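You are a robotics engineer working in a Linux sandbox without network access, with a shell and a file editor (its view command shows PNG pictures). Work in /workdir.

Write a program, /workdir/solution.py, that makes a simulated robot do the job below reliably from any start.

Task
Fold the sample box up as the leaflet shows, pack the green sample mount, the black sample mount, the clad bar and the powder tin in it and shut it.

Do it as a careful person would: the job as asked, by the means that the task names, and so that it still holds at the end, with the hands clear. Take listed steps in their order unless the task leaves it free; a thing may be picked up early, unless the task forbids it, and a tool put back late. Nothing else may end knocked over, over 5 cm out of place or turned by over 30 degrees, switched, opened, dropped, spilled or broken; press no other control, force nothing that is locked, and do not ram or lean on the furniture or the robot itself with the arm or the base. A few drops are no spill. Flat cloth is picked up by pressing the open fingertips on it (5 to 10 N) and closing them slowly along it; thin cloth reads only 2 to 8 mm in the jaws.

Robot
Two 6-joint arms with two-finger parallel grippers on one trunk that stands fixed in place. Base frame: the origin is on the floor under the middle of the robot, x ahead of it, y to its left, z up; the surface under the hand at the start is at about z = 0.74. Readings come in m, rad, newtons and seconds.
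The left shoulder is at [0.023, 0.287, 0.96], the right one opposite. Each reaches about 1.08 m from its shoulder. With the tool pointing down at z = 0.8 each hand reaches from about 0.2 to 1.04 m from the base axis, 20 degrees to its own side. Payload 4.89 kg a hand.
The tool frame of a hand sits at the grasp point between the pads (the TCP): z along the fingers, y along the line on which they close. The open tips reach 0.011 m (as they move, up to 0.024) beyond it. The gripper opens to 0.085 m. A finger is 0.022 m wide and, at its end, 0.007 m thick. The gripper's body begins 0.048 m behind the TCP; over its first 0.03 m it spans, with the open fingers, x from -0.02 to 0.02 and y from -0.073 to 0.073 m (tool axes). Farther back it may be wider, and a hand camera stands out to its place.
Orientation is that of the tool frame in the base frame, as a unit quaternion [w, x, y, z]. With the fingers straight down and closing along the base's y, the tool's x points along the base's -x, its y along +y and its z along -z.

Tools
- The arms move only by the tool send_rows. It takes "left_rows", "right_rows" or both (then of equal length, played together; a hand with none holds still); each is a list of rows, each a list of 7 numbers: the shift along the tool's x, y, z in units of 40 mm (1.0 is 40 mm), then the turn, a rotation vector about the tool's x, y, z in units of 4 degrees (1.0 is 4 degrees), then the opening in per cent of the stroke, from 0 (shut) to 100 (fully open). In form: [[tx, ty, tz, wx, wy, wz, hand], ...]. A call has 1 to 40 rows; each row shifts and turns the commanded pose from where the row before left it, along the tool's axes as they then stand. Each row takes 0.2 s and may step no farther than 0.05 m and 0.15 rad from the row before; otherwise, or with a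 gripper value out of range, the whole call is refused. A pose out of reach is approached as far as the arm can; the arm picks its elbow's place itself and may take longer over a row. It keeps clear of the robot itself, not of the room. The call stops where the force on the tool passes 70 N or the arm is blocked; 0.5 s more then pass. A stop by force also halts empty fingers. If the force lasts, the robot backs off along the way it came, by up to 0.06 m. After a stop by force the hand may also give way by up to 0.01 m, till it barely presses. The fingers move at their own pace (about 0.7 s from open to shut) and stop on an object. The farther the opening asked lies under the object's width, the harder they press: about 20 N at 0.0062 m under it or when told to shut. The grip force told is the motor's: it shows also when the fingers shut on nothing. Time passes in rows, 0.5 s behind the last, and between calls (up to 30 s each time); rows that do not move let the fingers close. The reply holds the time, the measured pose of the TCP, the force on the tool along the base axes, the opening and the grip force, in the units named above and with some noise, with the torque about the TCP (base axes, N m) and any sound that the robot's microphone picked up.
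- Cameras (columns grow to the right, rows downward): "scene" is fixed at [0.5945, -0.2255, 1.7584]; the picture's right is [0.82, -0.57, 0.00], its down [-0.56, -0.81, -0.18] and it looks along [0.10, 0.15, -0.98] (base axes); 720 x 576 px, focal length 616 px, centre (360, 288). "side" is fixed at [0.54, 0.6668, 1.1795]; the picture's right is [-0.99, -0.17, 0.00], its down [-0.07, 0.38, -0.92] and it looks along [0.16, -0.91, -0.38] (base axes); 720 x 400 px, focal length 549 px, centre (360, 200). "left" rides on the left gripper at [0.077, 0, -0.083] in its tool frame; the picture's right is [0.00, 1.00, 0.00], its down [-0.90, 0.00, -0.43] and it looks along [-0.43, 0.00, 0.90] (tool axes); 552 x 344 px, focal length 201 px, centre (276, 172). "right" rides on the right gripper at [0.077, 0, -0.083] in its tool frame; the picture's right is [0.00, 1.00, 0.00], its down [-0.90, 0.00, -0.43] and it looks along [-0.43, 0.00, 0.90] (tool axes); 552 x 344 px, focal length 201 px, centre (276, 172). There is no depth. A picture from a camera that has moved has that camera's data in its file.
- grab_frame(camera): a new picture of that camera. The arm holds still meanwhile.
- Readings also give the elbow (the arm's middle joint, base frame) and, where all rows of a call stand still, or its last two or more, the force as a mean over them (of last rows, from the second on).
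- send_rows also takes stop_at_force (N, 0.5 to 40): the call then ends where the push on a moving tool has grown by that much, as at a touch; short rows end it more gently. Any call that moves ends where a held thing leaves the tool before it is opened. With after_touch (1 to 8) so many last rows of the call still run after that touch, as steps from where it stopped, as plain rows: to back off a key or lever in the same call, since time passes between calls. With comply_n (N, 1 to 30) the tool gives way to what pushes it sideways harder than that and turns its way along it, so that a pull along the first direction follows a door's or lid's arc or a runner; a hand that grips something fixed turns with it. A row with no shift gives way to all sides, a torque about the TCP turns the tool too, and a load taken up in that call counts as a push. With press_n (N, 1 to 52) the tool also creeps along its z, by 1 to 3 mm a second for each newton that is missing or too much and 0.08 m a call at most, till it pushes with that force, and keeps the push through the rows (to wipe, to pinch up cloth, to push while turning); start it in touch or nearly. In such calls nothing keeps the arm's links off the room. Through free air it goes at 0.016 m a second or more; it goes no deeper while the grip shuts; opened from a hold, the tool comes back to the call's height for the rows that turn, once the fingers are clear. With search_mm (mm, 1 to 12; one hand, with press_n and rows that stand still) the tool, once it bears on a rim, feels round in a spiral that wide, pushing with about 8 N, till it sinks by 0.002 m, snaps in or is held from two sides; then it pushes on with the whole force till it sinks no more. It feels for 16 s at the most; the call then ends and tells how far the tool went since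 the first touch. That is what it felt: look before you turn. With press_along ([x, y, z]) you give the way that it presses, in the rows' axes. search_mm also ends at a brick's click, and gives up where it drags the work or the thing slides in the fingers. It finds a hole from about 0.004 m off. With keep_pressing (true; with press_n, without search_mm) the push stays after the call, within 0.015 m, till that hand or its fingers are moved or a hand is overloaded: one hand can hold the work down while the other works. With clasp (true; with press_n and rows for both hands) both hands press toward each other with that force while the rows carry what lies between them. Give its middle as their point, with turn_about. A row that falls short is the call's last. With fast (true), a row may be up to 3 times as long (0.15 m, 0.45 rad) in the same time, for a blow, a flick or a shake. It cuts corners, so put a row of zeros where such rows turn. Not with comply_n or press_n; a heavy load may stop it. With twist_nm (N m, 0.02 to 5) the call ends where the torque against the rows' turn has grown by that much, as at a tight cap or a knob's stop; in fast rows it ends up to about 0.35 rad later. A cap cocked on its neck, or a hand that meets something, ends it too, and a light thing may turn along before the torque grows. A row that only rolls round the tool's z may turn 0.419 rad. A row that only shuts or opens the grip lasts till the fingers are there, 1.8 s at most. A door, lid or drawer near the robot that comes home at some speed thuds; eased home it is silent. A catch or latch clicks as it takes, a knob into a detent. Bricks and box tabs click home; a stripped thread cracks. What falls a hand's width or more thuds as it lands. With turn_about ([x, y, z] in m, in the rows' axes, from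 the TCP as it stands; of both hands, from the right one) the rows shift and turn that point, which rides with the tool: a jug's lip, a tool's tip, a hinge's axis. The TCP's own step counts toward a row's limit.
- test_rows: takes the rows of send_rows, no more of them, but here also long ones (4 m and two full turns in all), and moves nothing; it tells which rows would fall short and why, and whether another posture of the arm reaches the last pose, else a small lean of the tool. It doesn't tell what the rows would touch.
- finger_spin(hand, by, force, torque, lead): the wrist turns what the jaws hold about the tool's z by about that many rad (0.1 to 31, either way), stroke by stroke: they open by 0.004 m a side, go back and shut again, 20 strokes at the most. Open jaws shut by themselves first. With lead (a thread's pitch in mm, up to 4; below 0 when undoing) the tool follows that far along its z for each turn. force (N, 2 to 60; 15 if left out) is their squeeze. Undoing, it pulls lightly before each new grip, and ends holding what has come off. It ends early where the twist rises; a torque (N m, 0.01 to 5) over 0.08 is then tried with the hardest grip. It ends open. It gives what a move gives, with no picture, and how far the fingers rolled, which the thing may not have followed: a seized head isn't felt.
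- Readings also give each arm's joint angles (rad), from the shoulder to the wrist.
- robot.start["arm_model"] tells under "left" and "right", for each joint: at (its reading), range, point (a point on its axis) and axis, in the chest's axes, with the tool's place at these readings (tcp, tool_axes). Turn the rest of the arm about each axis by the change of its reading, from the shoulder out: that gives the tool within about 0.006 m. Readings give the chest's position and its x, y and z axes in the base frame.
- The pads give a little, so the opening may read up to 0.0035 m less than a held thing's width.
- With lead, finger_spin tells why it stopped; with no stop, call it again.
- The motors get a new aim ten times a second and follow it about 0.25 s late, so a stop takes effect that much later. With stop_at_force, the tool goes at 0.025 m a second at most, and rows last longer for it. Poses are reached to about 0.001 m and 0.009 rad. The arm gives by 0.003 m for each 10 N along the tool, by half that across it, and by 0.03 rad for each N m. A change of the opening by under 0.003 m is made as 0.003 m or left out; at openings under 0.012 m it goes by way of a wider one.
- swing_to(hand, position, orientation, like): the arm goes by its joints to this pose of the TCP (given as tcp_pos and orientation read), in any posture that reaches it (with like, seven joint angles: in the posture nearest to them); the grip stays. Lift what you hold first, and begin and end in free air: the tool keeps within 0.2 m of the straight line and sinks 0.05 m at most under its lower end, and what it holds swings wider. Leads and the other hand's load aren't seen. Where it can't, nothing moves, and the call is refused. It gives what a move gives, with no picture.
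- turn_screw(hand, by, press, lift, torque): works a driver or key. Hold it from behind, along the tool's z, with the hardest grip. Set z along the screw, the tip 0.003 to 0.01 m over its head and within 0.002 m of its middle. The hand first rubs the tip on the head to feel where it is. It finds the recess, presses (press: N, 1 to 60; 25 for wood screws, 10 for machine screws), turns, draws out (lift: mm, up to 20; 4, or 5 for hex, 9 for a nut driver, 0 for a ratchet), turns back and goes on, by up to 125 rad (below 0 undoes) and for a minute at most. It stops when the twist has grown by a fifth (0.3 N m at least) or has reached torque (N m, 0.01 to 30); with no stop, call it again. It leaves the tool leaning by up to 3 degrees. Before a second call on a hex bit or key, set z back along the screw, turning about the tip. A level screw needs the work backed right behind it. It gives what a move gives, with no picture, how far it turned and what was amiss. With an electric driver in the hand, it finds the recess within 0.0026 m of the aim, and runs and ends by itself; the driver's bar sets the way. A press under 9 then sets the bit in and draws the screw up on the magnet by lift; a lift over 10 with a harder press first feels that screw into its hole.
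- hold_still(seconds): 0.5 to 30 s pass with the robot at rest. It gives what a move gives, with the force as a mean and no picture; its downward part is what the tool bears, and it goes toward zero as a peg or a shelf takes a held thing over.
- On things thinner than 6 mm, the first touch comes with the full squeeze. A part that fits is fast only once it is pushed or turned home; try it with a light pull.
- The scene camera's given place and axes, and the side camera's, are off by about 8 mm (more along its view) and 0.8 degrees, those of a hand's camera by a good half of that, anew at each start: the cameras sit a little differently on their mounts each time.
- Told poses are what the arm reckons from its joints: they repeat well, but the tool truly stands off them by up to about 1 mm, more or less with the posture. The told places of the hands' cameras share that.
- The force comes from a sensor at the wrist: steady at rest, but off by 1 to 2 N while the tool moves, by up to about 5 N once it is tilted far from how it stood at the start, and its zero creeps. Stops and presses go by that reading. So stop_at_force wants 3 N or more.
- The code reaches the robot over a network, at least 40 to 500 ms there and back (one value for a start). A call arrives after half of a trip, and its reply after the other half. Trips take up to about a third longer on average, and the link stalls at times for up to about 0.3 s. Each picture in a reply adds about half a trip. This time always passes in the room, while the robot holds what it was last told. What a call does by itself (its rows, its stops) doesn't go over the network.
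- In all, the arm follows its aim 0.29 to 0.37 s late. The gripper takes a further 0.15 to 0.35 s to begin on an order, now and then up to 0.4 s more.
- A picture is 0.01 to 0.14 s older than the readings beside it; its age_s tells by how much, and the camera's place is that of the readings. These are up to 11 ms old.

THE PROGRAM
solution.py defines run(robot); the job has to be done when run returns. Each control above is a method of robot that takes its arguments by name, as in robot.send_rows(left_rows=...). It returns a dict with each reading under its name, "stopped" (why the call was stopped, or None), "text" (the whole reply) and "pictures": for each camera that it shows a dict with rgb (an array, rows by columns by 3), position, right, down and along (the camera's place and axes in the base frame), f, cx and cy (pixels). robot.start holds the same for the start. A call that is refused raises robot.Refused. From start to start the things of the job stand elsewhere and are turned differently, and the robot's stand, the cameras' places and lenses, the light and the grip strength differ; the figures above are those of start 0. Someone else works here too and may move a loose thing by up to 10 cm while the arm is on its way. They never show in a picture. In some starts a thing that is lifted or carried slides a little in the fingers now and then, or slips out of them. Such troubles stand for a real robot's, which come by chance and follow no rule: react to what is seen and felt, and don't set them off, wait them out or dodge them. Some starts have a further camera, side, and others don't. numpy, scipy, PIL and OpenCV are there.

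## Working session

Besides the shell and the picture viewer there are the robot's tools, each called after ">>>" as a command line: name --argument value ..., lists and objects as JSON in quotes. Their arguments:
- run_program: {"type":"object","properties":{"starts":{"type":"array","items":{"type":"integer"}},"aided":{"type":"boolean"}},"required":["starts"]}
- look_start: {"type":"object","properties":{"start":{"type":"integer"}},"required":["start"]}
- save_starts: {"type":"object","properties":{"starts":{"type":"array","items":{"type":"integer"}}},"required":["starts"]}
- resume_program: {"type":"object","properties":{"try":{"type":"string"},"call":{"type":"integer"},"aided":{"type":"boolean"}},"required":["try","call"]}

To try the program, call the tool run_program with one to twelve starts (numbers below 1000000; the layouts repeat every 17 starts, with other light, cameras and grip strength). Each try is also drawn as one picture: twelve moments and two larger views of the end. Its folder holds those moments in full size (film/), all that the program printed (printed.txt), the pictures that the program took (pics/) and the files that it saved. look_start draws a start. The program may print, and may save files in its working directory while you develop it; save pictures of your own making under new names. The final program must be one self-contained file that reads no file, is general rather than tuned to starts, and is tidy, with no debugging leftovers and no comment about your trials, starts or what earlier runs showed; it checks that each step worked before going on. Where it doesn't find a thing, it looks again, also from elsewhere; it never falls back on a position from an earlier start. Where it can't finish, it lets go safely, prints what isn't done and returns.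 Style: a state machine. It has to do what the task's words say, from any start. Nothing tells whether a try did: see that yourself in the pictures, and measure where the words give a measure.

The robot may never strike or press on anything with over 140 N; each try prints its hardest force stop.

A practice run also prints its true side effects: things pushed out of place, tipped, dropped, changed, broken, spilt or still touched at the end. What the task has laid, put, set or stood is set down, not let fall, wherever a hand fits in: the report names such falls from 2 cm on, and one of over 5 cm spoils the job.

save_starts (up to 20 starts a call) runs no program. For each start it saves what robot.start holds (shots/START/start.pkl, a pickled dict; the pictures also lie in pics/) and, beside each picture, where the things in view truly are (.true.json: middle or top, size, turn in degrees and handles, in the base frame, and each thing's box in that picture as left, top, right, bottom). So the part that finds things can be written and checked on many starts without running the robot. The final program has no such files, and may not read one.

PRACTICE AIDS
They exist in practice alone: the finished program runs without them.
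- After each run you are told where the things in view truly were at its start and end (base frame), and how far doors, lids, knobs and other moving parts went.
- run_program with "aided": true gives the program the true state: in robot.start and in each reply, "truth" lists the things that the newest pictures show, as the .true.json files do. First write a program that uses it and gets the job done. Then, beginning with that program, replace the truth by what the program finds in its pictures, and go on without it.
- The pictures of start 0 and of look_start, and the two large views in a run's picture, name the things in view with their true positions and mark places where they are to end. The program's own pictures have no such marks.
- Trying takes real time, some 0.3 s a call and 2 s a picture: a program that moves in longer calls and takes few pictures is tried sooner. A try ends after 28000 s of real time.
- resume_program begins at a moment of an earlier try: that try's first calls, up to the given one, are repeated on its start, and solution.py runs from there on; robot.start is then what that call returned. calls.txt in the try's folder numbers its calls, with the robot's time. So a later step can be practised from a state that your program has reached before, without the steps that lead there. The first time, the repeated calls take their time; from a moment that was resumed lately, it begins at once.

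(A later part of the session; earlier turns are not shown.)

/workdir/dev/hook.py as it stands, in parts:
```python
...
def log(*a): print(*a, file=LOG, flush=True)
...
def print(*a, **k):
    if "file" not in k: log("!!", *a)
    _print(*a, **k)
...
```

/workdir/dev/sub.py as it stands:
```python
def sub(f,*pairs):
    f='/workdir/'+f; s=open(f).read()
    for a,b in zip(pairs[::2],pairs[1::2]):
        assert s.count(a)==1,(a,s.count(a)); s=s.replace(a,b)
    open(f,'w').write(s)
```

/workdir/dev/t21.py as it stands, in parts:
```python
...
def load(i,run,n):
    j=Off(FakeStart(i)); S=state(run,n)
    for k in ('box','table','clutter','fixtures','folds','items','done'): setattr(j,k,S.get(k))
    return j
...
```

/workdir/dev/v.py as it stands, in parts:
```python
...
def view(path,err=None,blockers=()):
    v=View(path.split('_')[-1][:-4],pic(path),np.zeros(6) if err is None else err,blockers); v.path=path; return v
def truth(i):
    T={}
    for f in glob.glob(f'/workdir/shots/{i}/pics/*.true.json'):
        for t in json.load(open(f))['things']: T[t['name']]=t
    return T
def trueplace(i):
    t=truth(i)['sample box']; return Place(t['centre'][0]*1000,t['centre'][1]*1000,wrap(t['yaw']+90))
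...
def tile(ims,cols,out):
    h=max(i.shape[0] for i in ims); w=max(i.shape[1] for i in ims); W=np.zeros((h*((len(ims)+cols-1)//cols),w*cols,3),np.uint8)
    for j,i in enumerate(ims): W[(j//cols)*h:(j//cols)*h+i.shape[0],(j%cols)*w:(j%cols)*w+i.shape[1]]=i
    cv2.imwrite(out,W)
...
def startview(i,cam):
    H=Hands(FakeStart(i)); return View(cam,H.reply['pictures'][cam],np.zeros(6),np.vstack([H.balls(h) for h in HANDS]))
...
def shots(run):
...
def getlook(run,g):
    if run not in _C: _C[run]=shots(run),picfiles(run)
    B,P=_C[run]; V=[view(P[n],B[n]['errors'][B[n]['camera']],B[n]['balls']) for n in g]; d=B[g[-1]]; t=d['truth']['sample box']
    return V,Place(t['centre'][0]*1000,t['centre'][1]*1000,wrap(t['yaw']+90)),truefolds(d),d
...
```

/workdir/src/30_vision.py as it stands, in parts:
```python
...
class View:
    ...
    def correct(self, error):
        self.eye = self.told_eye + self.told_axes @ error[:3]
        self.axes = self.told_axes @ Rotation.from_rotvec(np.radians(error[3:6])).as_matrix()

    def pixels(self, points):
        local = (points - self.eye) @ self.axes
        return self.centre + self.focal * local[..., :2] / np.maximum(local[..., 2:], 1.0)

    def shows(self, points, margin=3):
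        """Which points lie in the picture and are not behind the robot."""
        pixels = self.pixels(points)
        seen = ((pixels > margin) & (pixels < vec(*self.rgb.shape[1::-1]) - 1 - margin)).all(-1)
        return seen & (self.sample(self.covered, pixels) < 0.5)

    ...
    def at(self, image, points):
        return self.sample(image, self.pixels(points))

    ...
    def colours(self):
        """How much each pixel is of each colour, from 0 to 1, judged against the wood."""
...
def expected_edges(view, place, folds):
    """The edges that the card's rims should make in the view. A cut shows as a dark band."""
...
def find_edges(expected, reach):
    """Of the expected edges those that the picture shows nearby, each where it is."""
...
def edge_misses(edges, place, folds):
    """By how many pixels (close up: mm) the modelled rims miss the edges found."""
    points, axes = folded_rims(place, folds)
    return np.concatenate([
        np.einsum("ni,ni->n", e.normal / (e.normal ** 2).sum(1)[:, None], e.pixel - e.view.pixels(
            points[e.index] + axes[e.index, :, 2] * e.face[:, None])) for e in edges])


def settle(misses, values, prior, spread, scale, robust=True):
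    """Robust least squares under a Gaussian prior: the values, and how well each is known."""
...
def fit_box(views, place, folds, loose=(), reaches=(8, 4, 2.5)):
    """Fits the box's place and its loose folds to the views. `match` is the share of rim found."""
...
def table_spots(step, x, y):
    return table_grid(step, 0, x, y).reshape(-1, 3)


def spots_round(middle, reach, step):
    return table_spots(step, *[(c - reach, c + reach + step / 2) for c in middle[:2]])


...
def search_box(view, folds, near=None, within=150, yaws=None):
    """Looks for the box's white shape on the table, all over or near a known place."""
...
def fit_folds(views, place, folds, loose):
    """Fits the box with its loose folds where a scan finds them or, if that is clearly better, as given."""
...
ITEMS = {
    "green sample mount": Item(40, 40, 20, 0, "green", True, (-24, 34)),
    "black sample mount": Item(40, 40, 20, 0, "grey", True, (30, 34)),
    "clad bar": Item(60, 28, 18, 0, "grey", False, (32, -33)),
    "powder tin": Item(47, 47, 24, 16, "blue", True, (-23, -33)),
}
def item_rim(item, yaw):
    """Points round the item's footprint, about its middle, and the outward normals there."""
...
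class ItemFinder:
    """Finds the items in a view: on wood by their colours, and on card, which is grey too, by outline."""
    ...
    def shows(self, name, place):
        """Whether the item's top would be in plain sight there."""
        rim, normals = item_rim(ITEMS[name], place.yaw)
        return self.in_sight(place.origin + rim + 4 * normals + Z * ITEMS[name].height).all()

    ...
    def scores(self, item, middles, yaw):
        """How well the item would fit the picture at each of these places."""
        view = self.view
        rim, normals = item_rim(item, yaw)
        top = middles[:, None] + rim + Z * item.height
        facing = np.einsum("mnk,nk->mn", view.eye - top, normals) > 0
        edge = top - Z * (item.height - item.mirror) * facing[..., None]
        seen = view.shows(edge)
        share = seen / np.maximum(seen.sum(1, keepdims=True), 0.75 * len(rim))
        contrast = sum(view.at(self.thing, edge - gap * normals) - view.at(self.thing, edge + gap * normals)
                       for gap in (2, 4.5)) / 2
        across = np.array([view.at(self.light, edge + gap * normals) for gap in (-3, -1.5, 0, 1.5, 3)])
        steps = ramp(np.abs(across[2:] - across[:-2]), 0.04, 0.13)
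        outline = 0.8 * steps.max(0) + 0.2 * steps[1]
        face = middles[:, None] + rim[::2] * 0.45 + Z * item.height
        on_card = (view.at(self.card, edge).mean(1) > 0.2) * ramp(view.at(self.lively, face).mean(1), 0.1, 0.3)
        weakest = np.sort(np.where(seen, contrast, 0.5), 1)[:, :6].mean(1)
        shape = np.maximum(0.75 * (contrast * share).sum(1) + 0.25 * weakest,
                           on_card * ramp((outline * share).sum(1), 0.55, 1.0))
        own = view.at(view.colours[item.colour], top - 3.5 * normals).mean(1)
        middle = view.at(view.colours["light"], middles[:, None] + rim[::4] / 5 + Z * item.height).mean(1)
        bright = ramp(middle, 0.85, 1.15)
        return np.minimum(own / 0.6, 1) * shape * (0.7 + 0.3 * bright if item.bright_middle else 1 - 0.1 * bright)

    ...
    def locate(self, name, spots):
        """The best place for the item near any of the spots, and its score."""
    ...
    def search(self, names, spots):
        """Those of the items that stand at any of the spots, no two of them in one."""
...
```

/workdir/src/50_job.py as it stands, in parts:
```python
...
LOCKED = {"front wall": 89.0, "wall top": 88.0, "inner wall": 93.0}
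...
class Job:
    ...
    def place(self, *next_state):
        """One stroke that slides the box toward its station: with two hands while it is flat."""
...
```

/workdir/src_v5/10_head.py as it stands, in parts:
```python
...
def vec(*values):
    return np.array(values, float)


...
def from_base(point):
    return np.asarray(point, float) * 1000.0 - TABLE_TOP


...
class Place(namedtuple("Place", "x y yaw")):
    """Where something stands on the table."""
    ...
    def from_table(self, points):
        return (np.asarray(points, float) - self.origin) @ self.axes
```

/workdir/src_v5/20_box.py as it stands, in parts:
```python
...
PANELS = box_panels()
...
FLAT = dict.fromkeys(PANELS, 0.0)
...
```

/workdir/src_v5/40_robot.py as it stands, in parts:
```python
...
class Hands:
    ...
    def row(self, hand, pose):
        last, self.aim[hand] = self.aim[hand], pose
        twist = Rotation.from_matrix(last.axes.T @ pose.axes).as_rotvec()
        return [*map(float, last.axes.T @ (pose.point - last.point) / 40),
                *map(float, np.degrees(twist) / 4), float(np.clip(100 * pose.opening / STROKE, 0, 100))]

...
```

View /workdir/a.png

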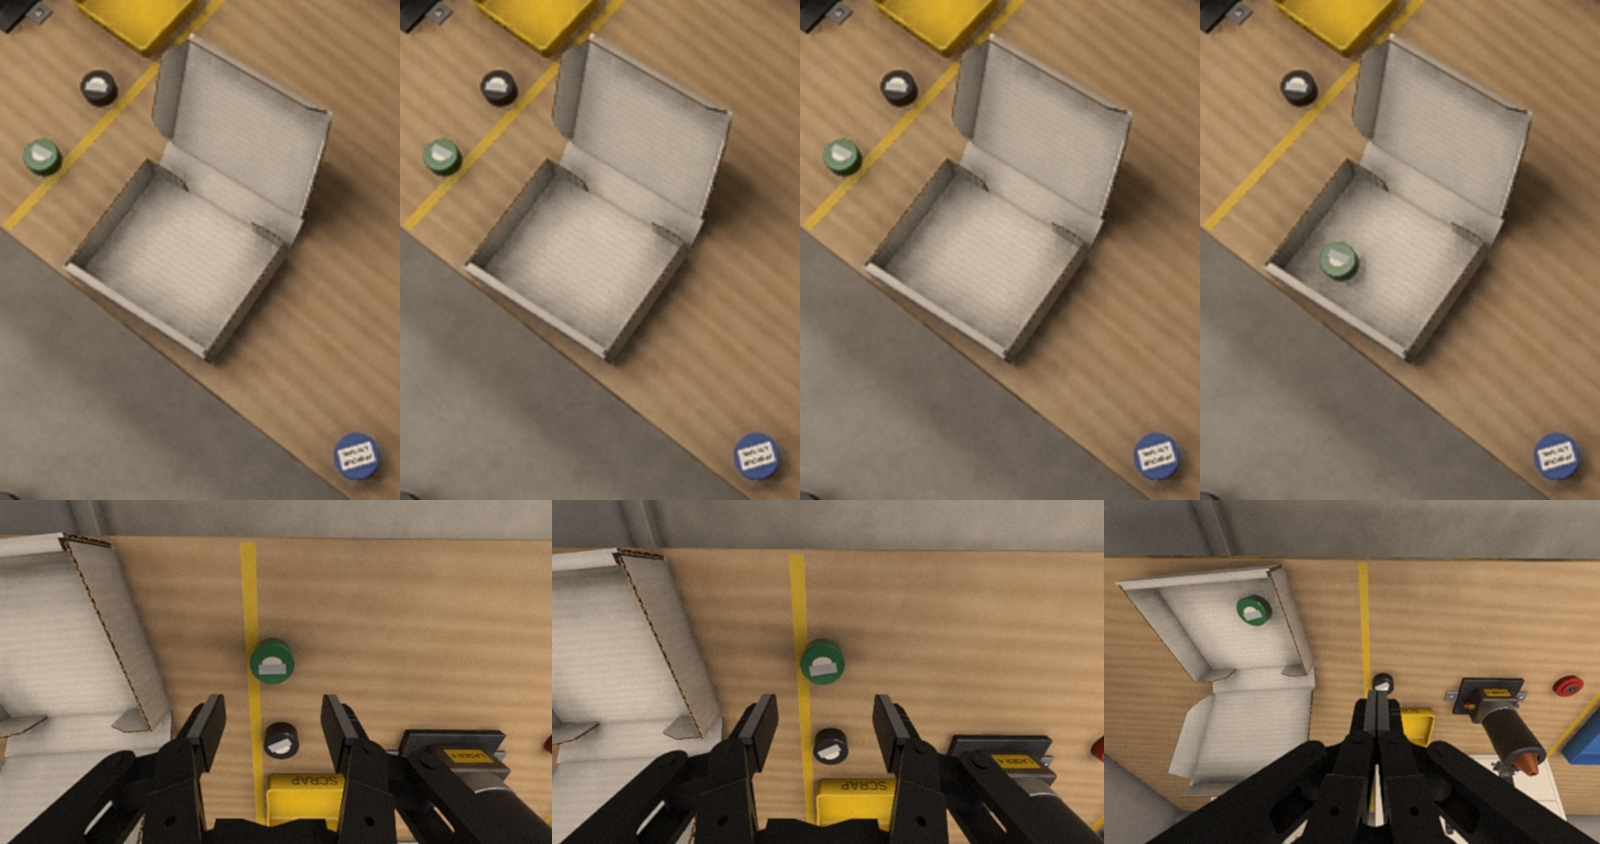

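```bash
cd /workdir && cat > dev/t25.py <<'E'
exec(open('/workdir/dev/v.py').read())
R='/workdir/runs/057_start134/pics/'
F={**FLAT,**{n:89. for n in PANELS if 'side' in n or 'ear' in n},**LOCKED,'back wall':35.,'lid':20.,'flap':70.,'left wing':66.,'right wing':66.}
for n in ('449_scene','461_scene','467_scene','473_scene','485_scene','489_scene','491_scene','493_scene','497_scene'):
    v=view(R+n+'.png'); p=search_box(v,F,Place(641,-151,5),60,[2,5,8]); f=fit_folds([v],p,F,['back wall','lid','flap']); off=f.place.origin-vec(641,-151,0)
    I=ItemFinder(v,f.place,f.folds); out=[]
    for name,xy in (('green sample mount',(612,-115) if n>'48' else (611,52)),('black sample mount',(746,67)),('clad bar',(973,-405)),('powder tin',(588,-436))):
        pl,s=I.locate(name,spots_round(vec(*xy,0)+off,24,3)); out.append(f'{name[:5]} {np.array(pl)[:2]-off[:2]} {s:.2f}')
    print(n,round(f.match,2),off[:2],*out)
print(v.wood)
for name,px in (('green',(170+138/2,150+260/2)),):
    x,y=map(int,px); print(v.rgb[y-9:y+10:2,x-9:x+10:2].astype(int)[:,4]); print(v.colours['green'][y-9:y+10:2,x-9:x+10:2])
E
python3 dev/t25.py
```

```text
449_scene 0.83 [0.97 9.4 ] green [641.   56.5] 0.16 black [747.   65.5] 0.41 clad  [ 979.5 -408.5] 0.71 powde [ 588.5 -440. ] 0.51
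461_scene 0.84 [1.01 9.42] green [641.  60.] 0.66 black [747.   65.5] 0.42 clad  [ 979.5 -408.5] 0.71 powde [ 588. -440.] 0.51
467_scene 0.82 [0.96 9.39] green [641.   60.5] 0.66 black [747.   65.5] 0.43 clad  [ 979.5 -408.5] 0.71 powde [ 588.5 -440. ] 0.50
473_scene 0.83 [0.96 9.42] green [641.  60.] 0.66 black [747.   65.5] 0.43 clad  [ 979.5 -408.5] 0.70 powde [ 588.5 -440. ] 0.50
485_scene 0.83 [0.99 9.4 ] green [ 614. -114.] 0.90 black [747.   65.5] 0.42 clad  [ 979.5 -408.5] 0.71 powde [ 588.5 -440. ] 0.51
489_scene 0.83 [0.97 9.42] green [ 614. -114.] 0.90 black [747.   65.5] 0.42 clad  [ 979.5 -408.5] 0.71 powde [ 588.5 -440. ] 0.51
491_scene 0.83 [0.97 9.38] green [ 614. -114.] 0.90 black [747.   65.5] 0.41 clad  [ 979.5 -408.5] 0.70 powde [ 588.5 -440. ] 0.51
493_scene 0.83 [0.98 9.41] green [ 614. -114.] 0.91 black [747.   65.5] 0.42 clad  [ 979.5 -408.5] 0.70 powde [ 588.5 -440. ] 0.50
497_scene 0.83 [0.98 9.39] green [ 614. -114.] 0.89 black [747.   65.5] 0.42 clad  [ 979.5 -408.5] 0.70 powde [ 588.5 -440. ] 0.51
[141.98 111.54  79.44]
[[125 128 105]
 [126 136 109]
 [145 146 129]
 [173 164 155]
 [178 166 151]
 [216 200 179]
 [148 148 122]
 [128 140 112]
 [121 132 110]
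 [ 53  52  39]]
[[0.   0.   0.1  0.74 1.   0.96 0.44 0.   0.   0.  ]
 [0.   0.23 1.   1.   1.   1.   1.   0.98 0.02 0.  ]
 [0.1  1.   1.   0.28 0.72 1.   1.   1.   1.   0.  ]
 [0.99 1.   0.46 0.   0.   0.   0.26 1.   1.   0.44]
 [1.   1.   0.59 0.   0.   0.   0.   0.72 1.   1.  ]
 [1.   1.   1.   0.01 0.   0.   0.31 1.   1.   1.  ]
 [1.   1.   1.   1.   0.85 1.   1.   1.   1.   0.88]
 [0.11 1.   1.   1.   1.   1.   1.   1.   1.   0.19]
 [0.   0.05 1.   1.   1.   1.   1.   1.   0.92 0.  ]
 [0.   0.   0.01 0.25 0.73 0.83 0.46 0.11 0.   0.  ]]
```

```bash
cd /workdir && cat > dev/t25.py <<'E'
exec(open('/workdir/dev/v.py').read())
R='/workdir/runs/057_start134/pics/'
F={**FLAT,**{n:89. for n in PANELS if 'side' in n or 'ear' in n},**LOCKED,'back wall':35.,'lid':20.,'flap':70.,'left wing':66.,'right wing':66.}
v=view(R+'485_scene.png'); p=search_box(v,F,Place(641,-151,5),60,[2,5,8]); f=fit_folds([v],p,F,['back wall','lid','flap']); off=f.place.origin-vec(641,-151,0)
I=ItemFinder(v,f.place,f.folds)
ims=[]
for name,xy in (('green sample mount',(612,-115)),('black sample mount',(746,67)),('clad bar',(973,-405)),('powder tin',(588,-436))):
    pl,s=I.locate(name,spots_round(vec(*xy,0)+off,24,3)); item=ITEMS[name]
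    rim,normals=item_rim(item,pl.yaw); top=pl.origin+rim+Z*item.height
    facing=np.einsum('nk,nk->n',v.eye-top,normals)>0
    edge=top-Z*(item.height-item.mirror)*facing[:,None]
    c=sum(v.at(I.thing,edge-g*normals)-v.at(I.thing,edge+g*normals) for g in (2,4.5))/2
    print(name,s,'contrast',c.mean(),c,'own',v.at(v.colours[item.colour],top-3.5*normals).mean(),'light',v.at(v.colours['light'],pl.origin+rim[::4]/5+Z*item.height).mean())
    x,y=v.pixels(pl.origin+Z*10).astype(int); row=[]
    for im in (v.rgb[:,:,::-1],np.dstack([I.thing*255]*3),np.dstack([v.colours[item.colour]*255]*3)):
        c=cv2.resize(im[y-25:y+25,x-25:x+25].astype(np.uint8),None,fx=6,fy=6,interpolation=cv2.INTER_NEAREST)
        for e in v.pixels(edge): cv2.circle(c,tuple(((e-(x-25,y-25)+.5)*6).astype(int)),2,(0,0,255),-1)
        row.append(c)
    ims.append(np.vstack(row))
cv2.imwrite('/workdir/a.png',np.hstack(ims))
for i in (0,15,32):
    if os.path.exists(f'/workdir/shots/{i}'): print(i,[(n[:5],truth(i)[n].get('size')) for n in ITEMS])
E
python3 dev/t25.py; ls shots | tr '\n' ' '
```

```text
green sample mount 0.9022776950150727 contrast 0.9168008 [0.91 0.9  0.96 0.96 0.9  0.87 0.96 0.92 0.96 0.96 0.88 0.84 0.89 0.83 0.87 0.88 0.86 0.92 0.95 0.93 0.97 0.94 0.94 0.97] own 0.99876386 light 1.5598158
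black sample mount 0.4184668343514204 contrast 0.4521974 [0.42 0.39 0.33 0.3  0.34 0.31 0.39 0.5  0.57 0.62 0.58 0.43 0.42 0.47 0.34 0.34 0.28 0.41 0.55 0.58 0.6  0.65 0.61 0.42] own 0.6728325 light 1.5801849
clad bar 0.7054489744970432 contrast 0.75409794 [0.93 0.93 0.95 0.9  0.56 0.62 0.79 0.88 0.91 0.96 0.45 0.71 0.63 0.75 0.7  0.62 0.79 0.53 0.74 0.82 0.75 0.77 0.8  0.76 0.76 0.58] own 0.92318314 light 0.59283227
powder tin 0.5069400779902935 contrast 0.53101397 [0.61 0.6  0.63 0.61 0.58 0.49 0.42 0.48 0.44 0.42 0.5  0.57 0.55 0.58 0.51 0.58 0.59 0.48 0.37 0.49 0.55 0.49 0.54 0.64] own 0.8740222 light 1.4504858
0 [('green', [0.04, 0.04, 0.02]), ('black', [0.04, 0.04, 0.02]), ('clad ', [0.06, 0.028, 0.018]), ('powde', [0.047, 0.047, 0.024])]
15 [('green', [0.04, 0.04, 0.02]), ('black', [0.04, 0.04, 0.02]), ('clad ', [0.06, 0.028, 0.018]), ('powde', [0.047, 0.047, 0.024])]
32 [('green', [0.04, 0.04, 0.02]), ('black', [0.04, 0.04, 0.02]), ('clad ', [0.06, 0.028, 0.018]), ('powde', [0.047, 0.047, 0.024])]
0 1 10 11 12 13 14 15 16 17 18 19 2 20 21 22 23 24 25 26 27 28 29 3 30 31 32 33 4 5 6 7 8 9 
```

View /workdir/a.png

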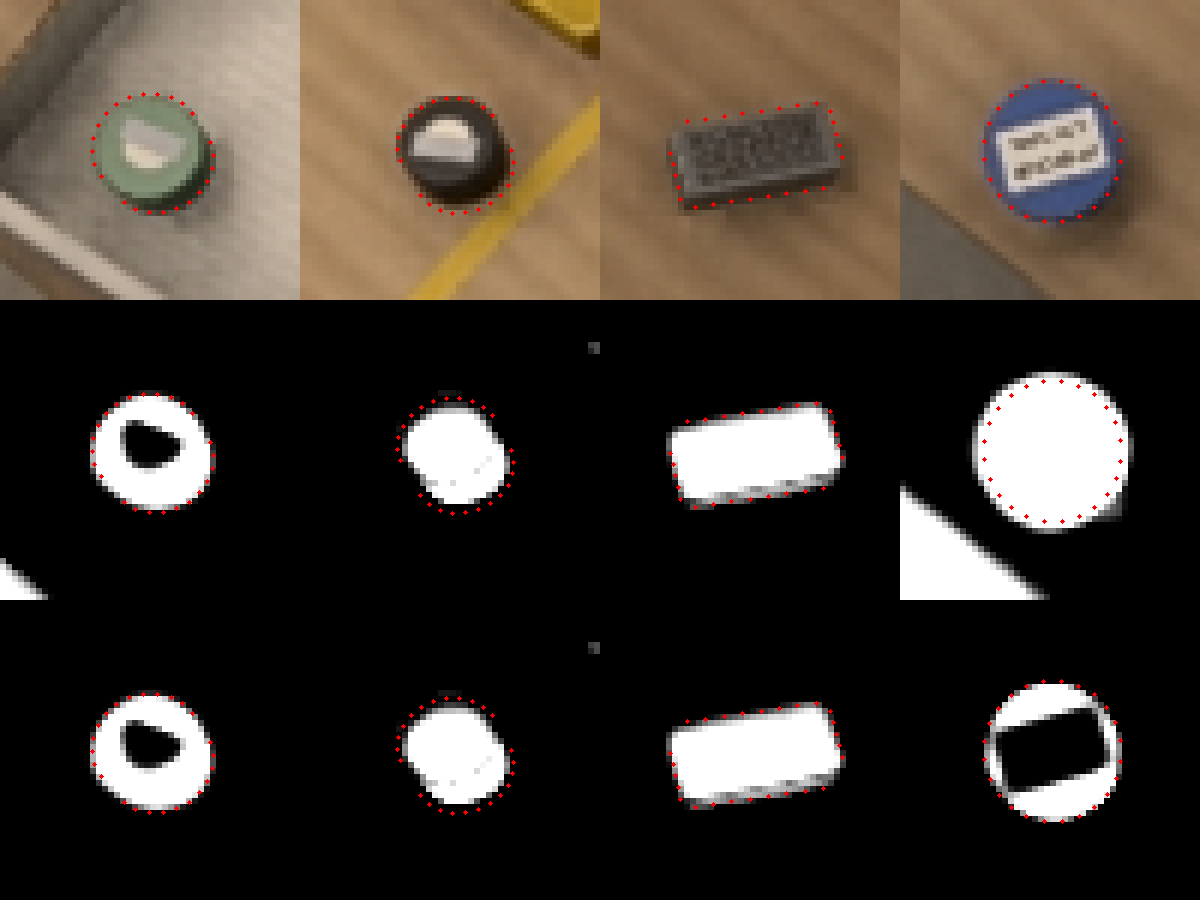

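```bash
cd /workdir && ls -d runs/05* | tr '\n' ' '; ls runs/*/shots.pkl | wc -l; nproc; head -30 dev/t16.py | cut -c1-220; for i in 13 14 15 17 18 19 20 22 23; do echo "t$i: $(sed -n 2p dev/t$i.py | cut -c1-150)"; done
```

```text
runs/050_start25 runs/051_start0 runs/051_start10 runs/051_start15 runs/051_start3 runs/051_start4 runs/051_start9 runs/052_start9 runs/053_start9 runs/054_start9 runs/055_start9 runs/056_start100 runs/056_start101 runs/056_start103 runs/056_start104 runs/056_start107 runs/056_start108 runs/056_start109 runs/056_start110 runs/057_start121 runs/057_start122 runs/057_start123 runs/057_start127 runs/057_start128 runs/057_start129 runs/057_start130 runs/057_start131 runs/057_start132 runs/057_start133 runs/057_start134 runs/057_start136 54
2
exec(open('/workdir/dev/v.py').read())
def meas(views,place,base,guess,passes):
    folds={**base,**guess}; out=[]
    for p in range(passes):
        for name in guess: folds[name]=scan_fold(views,place,folds,name)
        f=fit_box(views,place,folds,list(guess)); place,folds=f.place,dict(f.folds)
        out.append(f"{f.match:.2f} "+' '.join(f"{short(n)}:{f.folds[n]:.0f}" for n in guess))
    return ' || '.join(out)
if __name__=='__main__':
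  for g in looks('050_start25'):
    if g[-1] in (415,436,457,478):
        V,T,F,d=getlook('050_start25',g); print(g,{short(k):round(v) for k,v in F.items() if k in SHUT})
        for guess in ({"back wall":52.,"lid":22.,"flap":92.},{"back wall":48.,"lid":24.,"flap":98.},{"flap":92.,"lid":22.,"back wall":52.}):
            print('  ',meas(V,Place(*d['box']),d['folds'],guess,2))
  for run,n in (('049_start25',423),('050_start25',510),('045_start25',395)):
    g=[g for g in looks(run) if g[-1]==n][0]; V,T,F,d=getlook(run,g); print(run,{short(k):round(v) for k,v in F.items() if k in SHUT})
    for guess in (SHUT,SPRUNG,{**SHUT,'back wall':85.,'lid':75.,'flap':60.}):
        print('  ',meas(V,T,d['folds'],guess,2))
t13: # per picture with items#: true score near the truth, best false score elsewhere
t14: for f in sys.argv[1:]:
t15: exec(''.join(open(f).read() for f in sorted(glob.glob('/workdir/src/*.py'))))
t17: def brief(box,hand,hold,name,point,come,seq):
t18: def score(views,place,trial):
t19: import re
t20: S=state('051_start9',384); H=Hands(FakeStart(9)); print(S['table'],S['items'])
t22: class Done(Exception): pass
t23: S=state('052_start9',455); j=Job(FakeStart(9))
```

>>> save_starts --starts '[134,136,140,141,142,143,144,145,146,147,148,149,150,151,152,153,154,155,156,157]'

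```text
shots/134: start.pkl, pics/000_scene.true.json, pics/000_right.true.json, pics/000_left.true.json, pics/000_side.true.json
shots/136: start.pkl, pics/000_scene.true.json, pics/000_right.true.json, pics/000_left.true.json, pics/000_side.true.json
shots/140: start.pkl, pics/000_scene.true.json, pics/000_right.true.json, pics/000_left.true.json, pics/000_side.true.json
shots/141: start.pkl, pics/000_scene.true.json, pics/000_right.true.json, pics/000_left.true.json, pics/000_side.true.json
shots/142: start.pkl, pics/000_scene.true.json, pics/000_right.true.json, pics/000_left.true.json, pics/000_side.true.json
shots/143: start.pkl, pics/000_scene.true.json, pics/000_right.true.json, pics/000_left.true.json, pics/000_side.true.json
shots/144: start.pkl, pics/000_scene.true.json, pics/000_right.true.json, pics/000_left.true.json, pics/000_side.true.json
shots/145: start.pkl, pics/000_scene.true.json, pics/000_right.true.json, pics/000_left.true.json, pics/000_side.true.json
shots/146: start.pkl, pics/000_scene.true.json, pics/000_right.true.json, pics/000_left.true.json, pics/000_side.true.json
shots/147: start.pkl, pics/000_scene.true.json, pics/000_right.true.json, pics/000_left.true.json, pics/000_side.true.json
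shots/148: start.pkl, pics/000_scene.true.json, pics/000_right.true.json, pics/000_left.true.json, pics/000_side.true.json
shots/149: start.pkl, pics/000_scene.true.json, pics/000_right.true.json, pics/000_left.true.json, pics/000_side.true.json
shots/150: start.pkl, pics/000_scene.true.json, pics/000_right.true.json, pics/000_left.true.json, pics/000_side.true.json
shots/151: start.pkl, pics/000_scene.true.json, pics/000_right.true.json, pics/000_left.true.json, pics/000_side.true.json
shots/152: start.pkl, pics/000_scene.true.json, pics/000_right.true.json, pics/000_left.true.json, pics/000_side.true.json
shots/153: start.pkl, pics/000_scene.true.json, pics/000_right.true.json, pics/000_left.true.json, pics/000_side.true.json
shots/154: start.pkl, pics/000_scene.true.json, pics/000_right.true.json, pics/000_left.true.json, pics/000_side.true.json
shots/155: start.pkl, pics/000_scene.true.json, pics/000_right.true.json, pics/000_left.true.json, pics/000_side.true.json
shots/156: start.pkl, pics/000_scene.true.json, pics/000_right.true.json, pics/000_left.true.json, pics/000_side.true.json
shots/157: start.pkl, pics/000_scene.true.json, pics/000_right.true.json, pics/000_left.true.json, pics/000_side.true.json
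```

```bash
cd /workdir && cat dev/t13.py | cut -c1-260; cat > dev/t26.py <<'E'
# start pictures (scene): true score and error of each item, best false score elsewhere
exec(open('/workdir/dev/v.py').read())
if len(sys.argv)>1 and sys.argv[1].endswith('.py'): exec(open(sys.argv[1]).read())
rows=[]
CACHE='/workdir/dev/c26.pkl'; C=pickle.load(open(CACHE,'rb')) if os.path.exists(CACHE) else {}
for i in sorted(map(int,os.listdir('/workdir/shots'))):
    v=startview(i,'scene'); T=truth(i); box=trueplace(i)
    if i not in C:
        err=np.zeros(6); f=fit_box([v],search_box(v,FLAT,box,40,[box.yaw]),FLAT); err[:3]=v.told_axes.T@(box.origin-f.place.origin)
        for reach in (8,5,2.5):
            v.correct(err); E=find_edges(expected_edges(v,box,FLAT),reach)
            def m(e): v.correct(e); return edge_misses([E],box,FLAT)
            err,_=settle(m,err,np.zeros(6),vec(12,12,24,1.2,1.2,1.2),reach/3)
        C[i]=err
    v.correct(C[i]); I=ItemFinder(v,box,FLAT); r=[]
    for n in ITEMS:
        if n not in T: r.append((np.nan,np.nan)); continue
        p=Place(*from_base(T[n]['centre'])[:2],T[n]['yaw'])
        if not I.shows(n,p): r.append((np.nan,np.nan)); continue
        q,s=I.locate(n,spots_round(p,12,3)); r.append((s,np.linalg.norm(q.origin-p.origin)))
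    rows.append((i,r))
pickle.dump(C,open(CACHE,'wb'))
A=np.array([r for _,r in rows]); ids=np.array([i for i,_ in rows])
for k,n in enumerate(ITEMS):
    s=A[:,k,0]; o=np.argsort(s)[:6]; print(n[:5],'n',np.isfinite(s).sum(),'median %.2f'%np.nanmedian(s),'low',[(int(ids[j]),round(float(s[j]),2)) for j in o],'err med %.1f max %.1f'%(np.nanmedian(A[:,k,1]),np.nanmax(A[:,k,1])))
E
time python3 dev/t26.py
```

```text
exec(open('/workdir/dev/v.py').read())
# per picture with items#: true score near the truth, best false score elsewhere
import re
def report(tag,v,T,F,tr,wide):
    I=ItemFinder(v,T,F); P={n:Place(tr[n]['centre'][0]*1000,tr[n]['centre'][1]*1000,tr[n]['yaw']) for n in ITEMS if n in tr}; out=[]
    for n,p in P.items():
        if I.in_sight(item_points(n,p)[-24:]).mean()<0.9 or (not wide and np.linalg.norm((p.origin-v.eye)[:2])>130): continue
        f,s=I.locate(n,spots_round(p,9,3)); out.append(f"{n[:2]}{'*' if np.abs(T.from_table(p.origin)).max()<80 else ''} {s:.2f}/{np.linalg.norm(f.origin-p.origin):.0f}")
    if wide:
        sp=table_grid(4,0,(400,950),(-540,330)).reshape(-1,3)
        for p in P.values(): sp=sp[np.linalg.norm(sp-p.origin,axis=1)>30]
        sc={}; loc=I.locate
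        def L(n,s):
            r=loc(n,s); sc[n]=max(sc.get(n,(0,(0,0))),(r[1],tuple(r[0]))); return r
        I.locate=L; t0=time.time(); I.search(ITEMS,sp)
        out+=['| false']+[f"{n[:2]} {s:.2f}@{p[0]:.0f},{p[1]:.0f}" for n,(s,p) in sc.items() if s>0.25]+[f'{time.time()-t0:.1f}s']
    print(tag,*out)
for run in sys.argv[1:]:
    if run.isdigit():
        i=int(run); v=startview(i,'scene'); T=fit_box([v],search_box(v,FLAT,trueplace(i),30,trueplace(i).yaw+np.arange(-3,4,3)),FLAT).place
        e=calibrate([v],[T]); 
        def mis(er):
            v.correct(er); return edge_misses([ed],trueplace(i),FLAT)
        er=np.zeros(6)
        for r in (16,12,8,5,2.5):
            v.correct(er); ed=find_edges(expected_edges(v,trueplace(i),FLAT),r); er,_=settle(mis,er,np.zeros(6),vec(8,8,16,.8,.8,.8),r/3)
        v.correct(er); report(f's{i}',v,trueplace(i),FLAT,truth(i),True); continue
    last=None
    for l in open(f'runs/{run}/log.txt'):
        m=re.match(r'   items#(\d+) (\w+)',l)
        if m and int(m[1]) in shots(run):
            V,T,F,d=getlook(run,[int(m[1])]); key=str([d['truth'].get(n,{}).get('centre') for n in ITEMS])+m[2]
            if key!=last and np.any(d['errors']['scene']): report(f'{run[-2:]} {m[1]} {m[2][0]}',V[0],T,F,d['truth'],m[2]=='scene')
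            last=key
green n 45 median 0.93 low [(142, 0.78), (134, 0.79), (155, 0.86), (0, 0.87), (17, 0.88), (6, 0.89)] err med 1.8 max 3.9
black n 47 median 0.77 low [(134, 0.46), (13, 0.53), (12, 0.58), (19, 0.59), (9, 0.59), (15, 0.62)] err med 1.0 max 2.5
clad  n 45 median 0.88 low [(9, 0.48), (31, 0.62), (134, 0.68), (153, 0.72), (22, 0.73), (28, 0.75)] err med 2.7 max 4.7
powde n 54 median 0.74 low [(134, 0.54), (155, 0.55), (150, 0.55), (7, 0.57), (143, 0.57), (144, 0.59)] err med 1.6 max 3.5
real	0m40.472s
user	0m25.624s
sys	0m0.661s
```

```bash
cd /workdir && cp -r src src_v6 && python3 - <<'E'
exec(open('dev/sub.py').read())
sub('src/30_vision.py',
'''        contrast = sum(view.at(self.thing, edge - gap * normals) - view.at(self.thing, edge + gap * normals)
                       for gap in (2, 4.5)) / 2
''','''        pixel = np.linalg.norm(view.eye - edge, axis=2, keepdims=True) / view.focal
        contrast = sum(view.at(self.thing, edge - gap * normals) - view.at(self.thing, edge + gap * normals)
                       for gap in (np.maximum(2, 1.6 * pixel), np.maximum(4.5, 3 * pixel))) / 2
''')
E
python3 dev/t26.py
cat > dev/t27.py <<'E'
# false scores on start pictures and in run pictures
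exec(open('/workdir/dev/v.py').read())
import re
if os.environ.get('SRC'):
    for f in sorted(glob.glob('/workdir/'+os.environ['SRC']+'/*.py')): exec(compile(open(f).read(),f,'exec'))
TR={};FA={}
def report(tag,v,T,F,tr,wide,key):
    I=ItemFinder(v,T,F); P={n:Place(tr[n]['centre'][0]*1000,tr[n]['centre'][1]*1000,tr[n]['yaw']) for n in ITEMS if n in tr}
    for n,p in P.items():
        if not I.shows(n,p) or (not wide and np.linalg.norm((p.origin-v.eye)[:2])>130): continue
        f,s=I.locate(n,spots_round(p,9,3)); TR.setdefault((key,n[:5],'in' if np.abs(T.from_table(p.origin)).max()<80 else 'out'),[]).append((s,np.linalg.norm(f.origin-p.origin),tag))
    if wide and len(P)==4:
        sp=table_spots(4,(400,950),(-540,330))
        for p in P.values(): sp=sp[np.linalg.norm(sp-p.origin,axis=1)>30]
        loc=I.locate
        def L(n,s):
            r=loc(n,s); FA.setdefault(n[:5],[]).append((round(float(r[1]),2),tag,int(r[0].x),int(r[0].y))); return r
        I.locate=L; I.search(ITEMS,sp)
C=pickle.load(open('/workdir/dev/c26.pkl','rb'))
for i in C:
    v=startview(i,'scene'); v.correct(C[i]); report(f's{i}',v,trueplace(i),FLAT,truth(i),True,'start')
for run in sorted(os.path.basename(r) for r in glob.glob('/workdir/runs/05[16]_*')):
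    last=None;S=shots(run)
    for l in open(f'/workdir/runs/{run}/log.txt'):
        m=re.match(r'   items#(\d+) (\w+)',l)
        if m and int(m[1]) in S:
            V,T,F,d=getlook(run,[int(m[1])]); key=str([d['truth'].get(n,{}).get('centre') for n in ITEMS])+m[2]
            if key!=last and np.any(d['errors']['scene']): report(f'{run[-3:]}:{m[1]}',V[0],T,F,d['truth'],m[2]=='scene','run')
            last=key
for k,r in sorted(TR.items()):
    r.sort(); print(*k,len(r),'med %.2f'%np.median([x[0] for x in r]),'low',[(round(float(x[0]),2),x[2]) for x in r[:3]],'err %.1f %.1f'%(np.median([x[1] for x in r]),max(x[1] for x in r)))
for k,r in FA.items(): print('false',k,sorted(r)[::-1][:5])
E
(SRC=src_v6 python3 dev/t27.py > o1.txt 2>&1 &  python3 dev/t27.py > o2.txt 2>&1; wait); cat o1.txt; echo; cat o2.txt
```

```text
green n 45 median 0.98 low [(142, 0.79), (149, 0.95), (22, 0.96), (17, 0.96), (0, 0.97), (134, 0.97)] err med 1.8 max 3.9
black n 47 median 0.89 low [(19, 0.66), (12, 0.66), (9, 0.72), (151, 0.74), (149, 0.75), (33, 0.76)] err med 1.1 max 2.5
clad  n 45 median 0.96 low [(9, 0.53), (31, 0.63), (33, 0.86), (22, 0.86), (12, 0.87), (134, 0.88)] err med 2.7 max 5.0
powde n 54 median 0.88 low [(150, 0.64), (143, 0.66), (7, 0.79), (18, 0.8), (134, 0.8), (142, 0.8)] err med 1.6 max 3.5
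run black in 47 med 1.00 low [(0.91, '107:387'), (0.93, '107:403'), (0.97, '108:437')] err 1.8 2.9
run black out 44 med 0.76 low [(0.6, '109:341'), (0.61, 'rt9:13'), (0.62, '109:353')] err 1.1 2.5
run clad  in 28 med 0.90 low [(0.43, '104:449'), (0.45, '104:435'), (0.49, '101:353')] err 2.1 7.6
run clad  out 62 med 0.90 low [(0.65, 'rt4:430'), (0.66, 'rt4:443'), (0.66, 'rt4:27')] err 1.8 3.4
run green in 61 med 0.97 low [(0.86, '104:435'), (0.87, '104:449'), (0.87, '104:423')] err 1.0 2.2
run green out 29 med 0.92 low [(0.86, 't15:440'), (0.87, 't15:27'), (0.87, '110:13')] err 1.8 3.0
run powde in 12 med 0.94 low [(0.9, '108:437'), (0.91, '109:426'), (0.91, '100:528')] err 1.1 1.6
run powde out 77 med 0.75 low [(0.67, '104:398'), (0.67, '104:410'), (0.67, '104:435')] err 1.1 1.6
start black out 47 med 0.77 low [(0.46, 's134'), (0.53, 's13'), (0.58, 's12')] err 1.0 2.5
start clad  out 45 med 0.88 low [(0.48, 's9'), (0.62, 's31'), (0.68, 's134')] err 2.7 4.7
start green out 45 med 0.93 low [(0.78, 's142'), (0.79, 's134'), (0.86, 's155')] err 1.8 3.9
start powde out 54 med 0.74 low [(0.54, 's134'), (0.55, 's155'), (0.55, 's150')] err 1.6 3.5
false green [(0.34, 's10', 678, 287), (0.31, 's5', 513, -341), (0.31, 's154', 590, 328), (0.29, 's19', 752, 95), (0.29, 's19', 752, 95)]
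false black [(0.45, 'rt4:467', 567, -227), (0.44, 's143', 658, -251), (0.44, 'rt4:499', 566, -227), (0.44, 'rt4:499', 566, -227), (0.43, 's31', 461, -349)]
false clad  [(0.72, 's149', 583, 70), (0.69, 's146', 488, -517), (0.65, '107:387', 631, -150), (0.64, 's30', 728, 195), (0.64, 's155', 558, 122)]
false powde [(0.28, 's10', 673, 282), (0.22, 's5', 505, -334), (0.22, 's17', 876, -465), (0.21, 's15', 556, 270), (0.2, 's19', 746, 89)]

run black in 47 med 1.00 low [(0.91, '107:387'), (0.93, '107:403'), (0.97, '108:437')] err 1.8 2.9
run black out 44 med 0.86 low [(0.73, 'rt9:13'), (0.75, 't10:13'), (0.75, 't10:28')] err 1.5 3.0
run clad  in 28 med 0.90 low [(0.43, '104:449'), (0.45, '104:435'), (0.49, '101:353')] err 2.1 7.6
run clad  out 62 med 0.97 low [(0.68, 'rt4:443'), (0.68, 'rt4:430'), (0.69, 'rt4:27')] err 1.9 3.2
run green in 61 med 1.00 low [(0.97, '101:385'), (0.98, '101:353'), (0.98, '101:341')] err 1.1 2.1
run green out 29 med 0.97 low [(0.94, 't15:440'), (0.94, '103:13'), (0.94, '103:360')] err 1.8 3.0
run powde in 12 med 0.92 low [(0.84, '108:437'), (0.88, 'rt3:474'), (0.89, '109:426')] err 1.1 1.6
run powde out 77 med 0.90 low [(0.85, 't15:452'), (0.85, 't15:465'), (0.85, 't15:480')] err 1.1 1.6
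start black out 47 med 0.89 low [(0.66, 's19'), (0.66, 's12'), (0.72, 's9')] err 1.1 2.5
start clad  out 45 med 0.96 low [(0.53, 's9'), (0.63, 's31'), (0.86, 's33')] err 2.7 5.0
start green out 45 med 0.98 low [(0.79, 's142'), (0.95, 's149'), (0.96, 's22')] err 1.8 3.9
start powde out 54 med 0.88 low [(0.64, 's150'), (0.66, 's143'), (0.79, 's7')] err 1.6 3.5
false green [(0.38, 's10', 678, 288), (0.34, 's154', 590, 328), (0.33, 's5', 514, -341), (0.33, 's25', 772, 316), (0.33, 's19', 756, 100)]
false black [(0.46, 's25', 551, -406), (0.45, 'rt4:467', 567, -227), (0.44, 's31', 461, -350), (0.44, 's143', 658, -251), (0.44, 'rt4:499', 566, -227)]
false clad  [(0.76, 's149', 583, 70), (0.75, 's155', 559, 121), (0.72, 's146', 488, -517), (0.69, 's136', 555, -422), (0.67, 's30', 728, 195)]
false powde [(0.32, 's10', 674, 283), (0.25, 's25', 771, 299), (0.25, 's15', 556, 270), (0.24, 's19', 746, 90), (0.24, 's19', 746, 90)]
```

```bash
cd /workdir && ls runs/057_start136/pics | grep png | tr '\n' ' ' | tail -c 700; echo; cat > dev/t25.py <<'E'
exec(open('/workdir/dev/v.py').read())
C=pickle.load(open('/workdir/dev/c26.pkl','rb')); ims=[]
def crop(v,xy):
    x,y=v.pixels(vec(*xy,10)).astype(int); im=np.pad(v.rgb[:,:,::-1].astype(np.uint8),((50,50),(50,50),(0,0)))
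    return cv2.resize(im[y+10:y+90,x+10:x+90],None,fx=3,fy=3,interpolation=cv2.INTER_CUBIC)
for i,xy in ((149,(583,70)),(155,(559,121)),(146,(488,-517)),(136,(555,-422)),(30,(728,195))):
    v=startview(i,'scene'); v.correct(C[i]); ims.append(crop(v,xy))
V,T,F,d=getlook('056_start107',[387]); ims.append(crop(V[0],(631,-150)))
for n in (435,449):
    V,T,F,d=getlook('056_start104',[n]); ims.append(crop(V[0],np.array(d['truth']['clad bar']['centre'][:2])*1000))
V,T,F,d=getlook('056_start101',[353]); ims.append(crop(V[0],np.array(d['truth']['clad bar']['centre'][:2])*1000))
v=startview(9,'scene'); v.correct(C[9]); ims.append(crop(v,np.array(truth(9)['clad bar']['centre'][:2])*1000))
tile(ims,5,'/workdir/a.png')
E
python3 dev/t25.py
```

```text
 294_left.png 295_right.png 296_scene.png 307_left.png 308_right.png 309_scene.png 312_left.png 313_right.png 314_scene.png 320_left.png 321_right.png 322_scene.png 331_left.png 332_right.png 333_scene.png 336_left.png 337_right.png 338_scene.png 345_left.png 346_right.png 347_scene.png 357_left.png 358_right.png 359_scene.png 361_scene.png 363_left.png 374_scene.png 376_left.png 386_scene.png 388_right.png 396_scene.png 399_left.png 400_right.png 401_scene.png 404_scene.png 406_right.png 416_scene.png 418_right.png 428_left.png 429_right.png 430_scene.png 445_left.png 446_right.png 447_scene.png 449_scene.png 451_left.png 452_right.png 453_scene.png 480_left.png 481_right.png 482_scene.png 
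```

View /workdir/a.png

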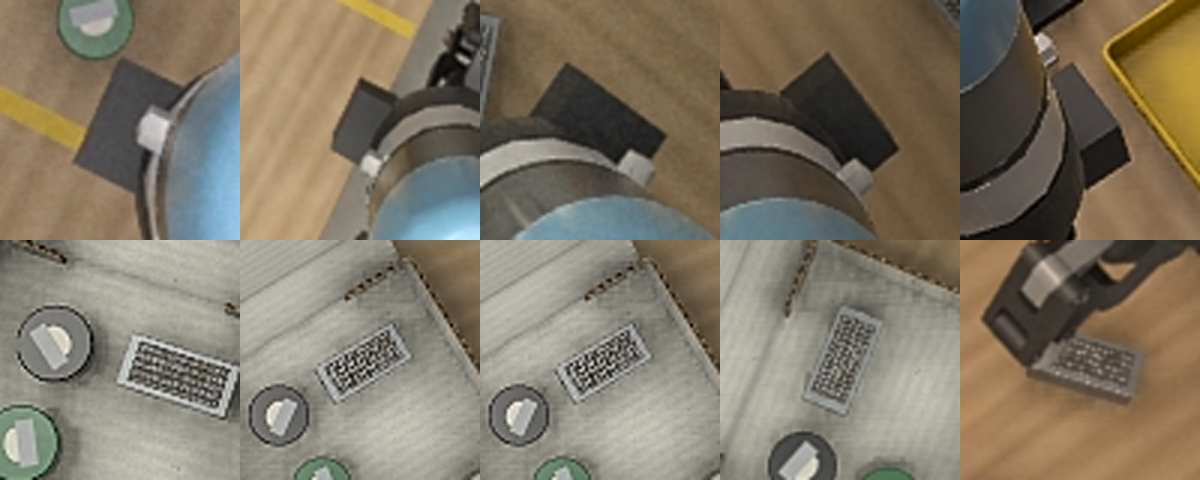

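```bash
cd /workdir && cat > dev/t25.py <<'E'
exec(open('/workdir/dev/v.py').read())
R='/workdir/runs/057_start136/pics/'
tile([cv2.imread(R+n+'.png') for n in ('386_scene','396_scene','388_right','406_right')],2,'/workdir/a.png')
E
python3 dev/t25.py; sed -n '355,385p' runs/057_start136/calls.txt | tr '\n' ';'
```

```text
355 793.3 s send_rows;356 795.5 s send_rows;357 798.0 s send_rows;358 799.0 s send_rows;359 801.1 s send_rows;360 804.0 s send_rows;361 808.6 s send_rows;362 808.9 s grab_frame;363 814.5 s send_rows;364 815.5 s send_rows;365 815.7 s grab_frame;366 816.1 s grab_frame;367 816.4 s grab_frame;368 822.9 s send_rows;369 824.0 s send_rows;370 824.2 s grab_frame;371 829.9 s send_rows;372 830.1 s grab_frame;373 831.8 s send_rows;374 834.0 s send_rows;375 836.4 s send_rows;376 841.3 s send_rows;377 843.5 s send_rows;378 845.5 s send_rows;379 847.5 s send_rows;380 849.0 s send_rows;381 853.5 s send_rows;382 853.7 s grab_frame;383 860.6 s send_rows;384 860.9 s grab_frame;385 862.3 s send_rows;
```

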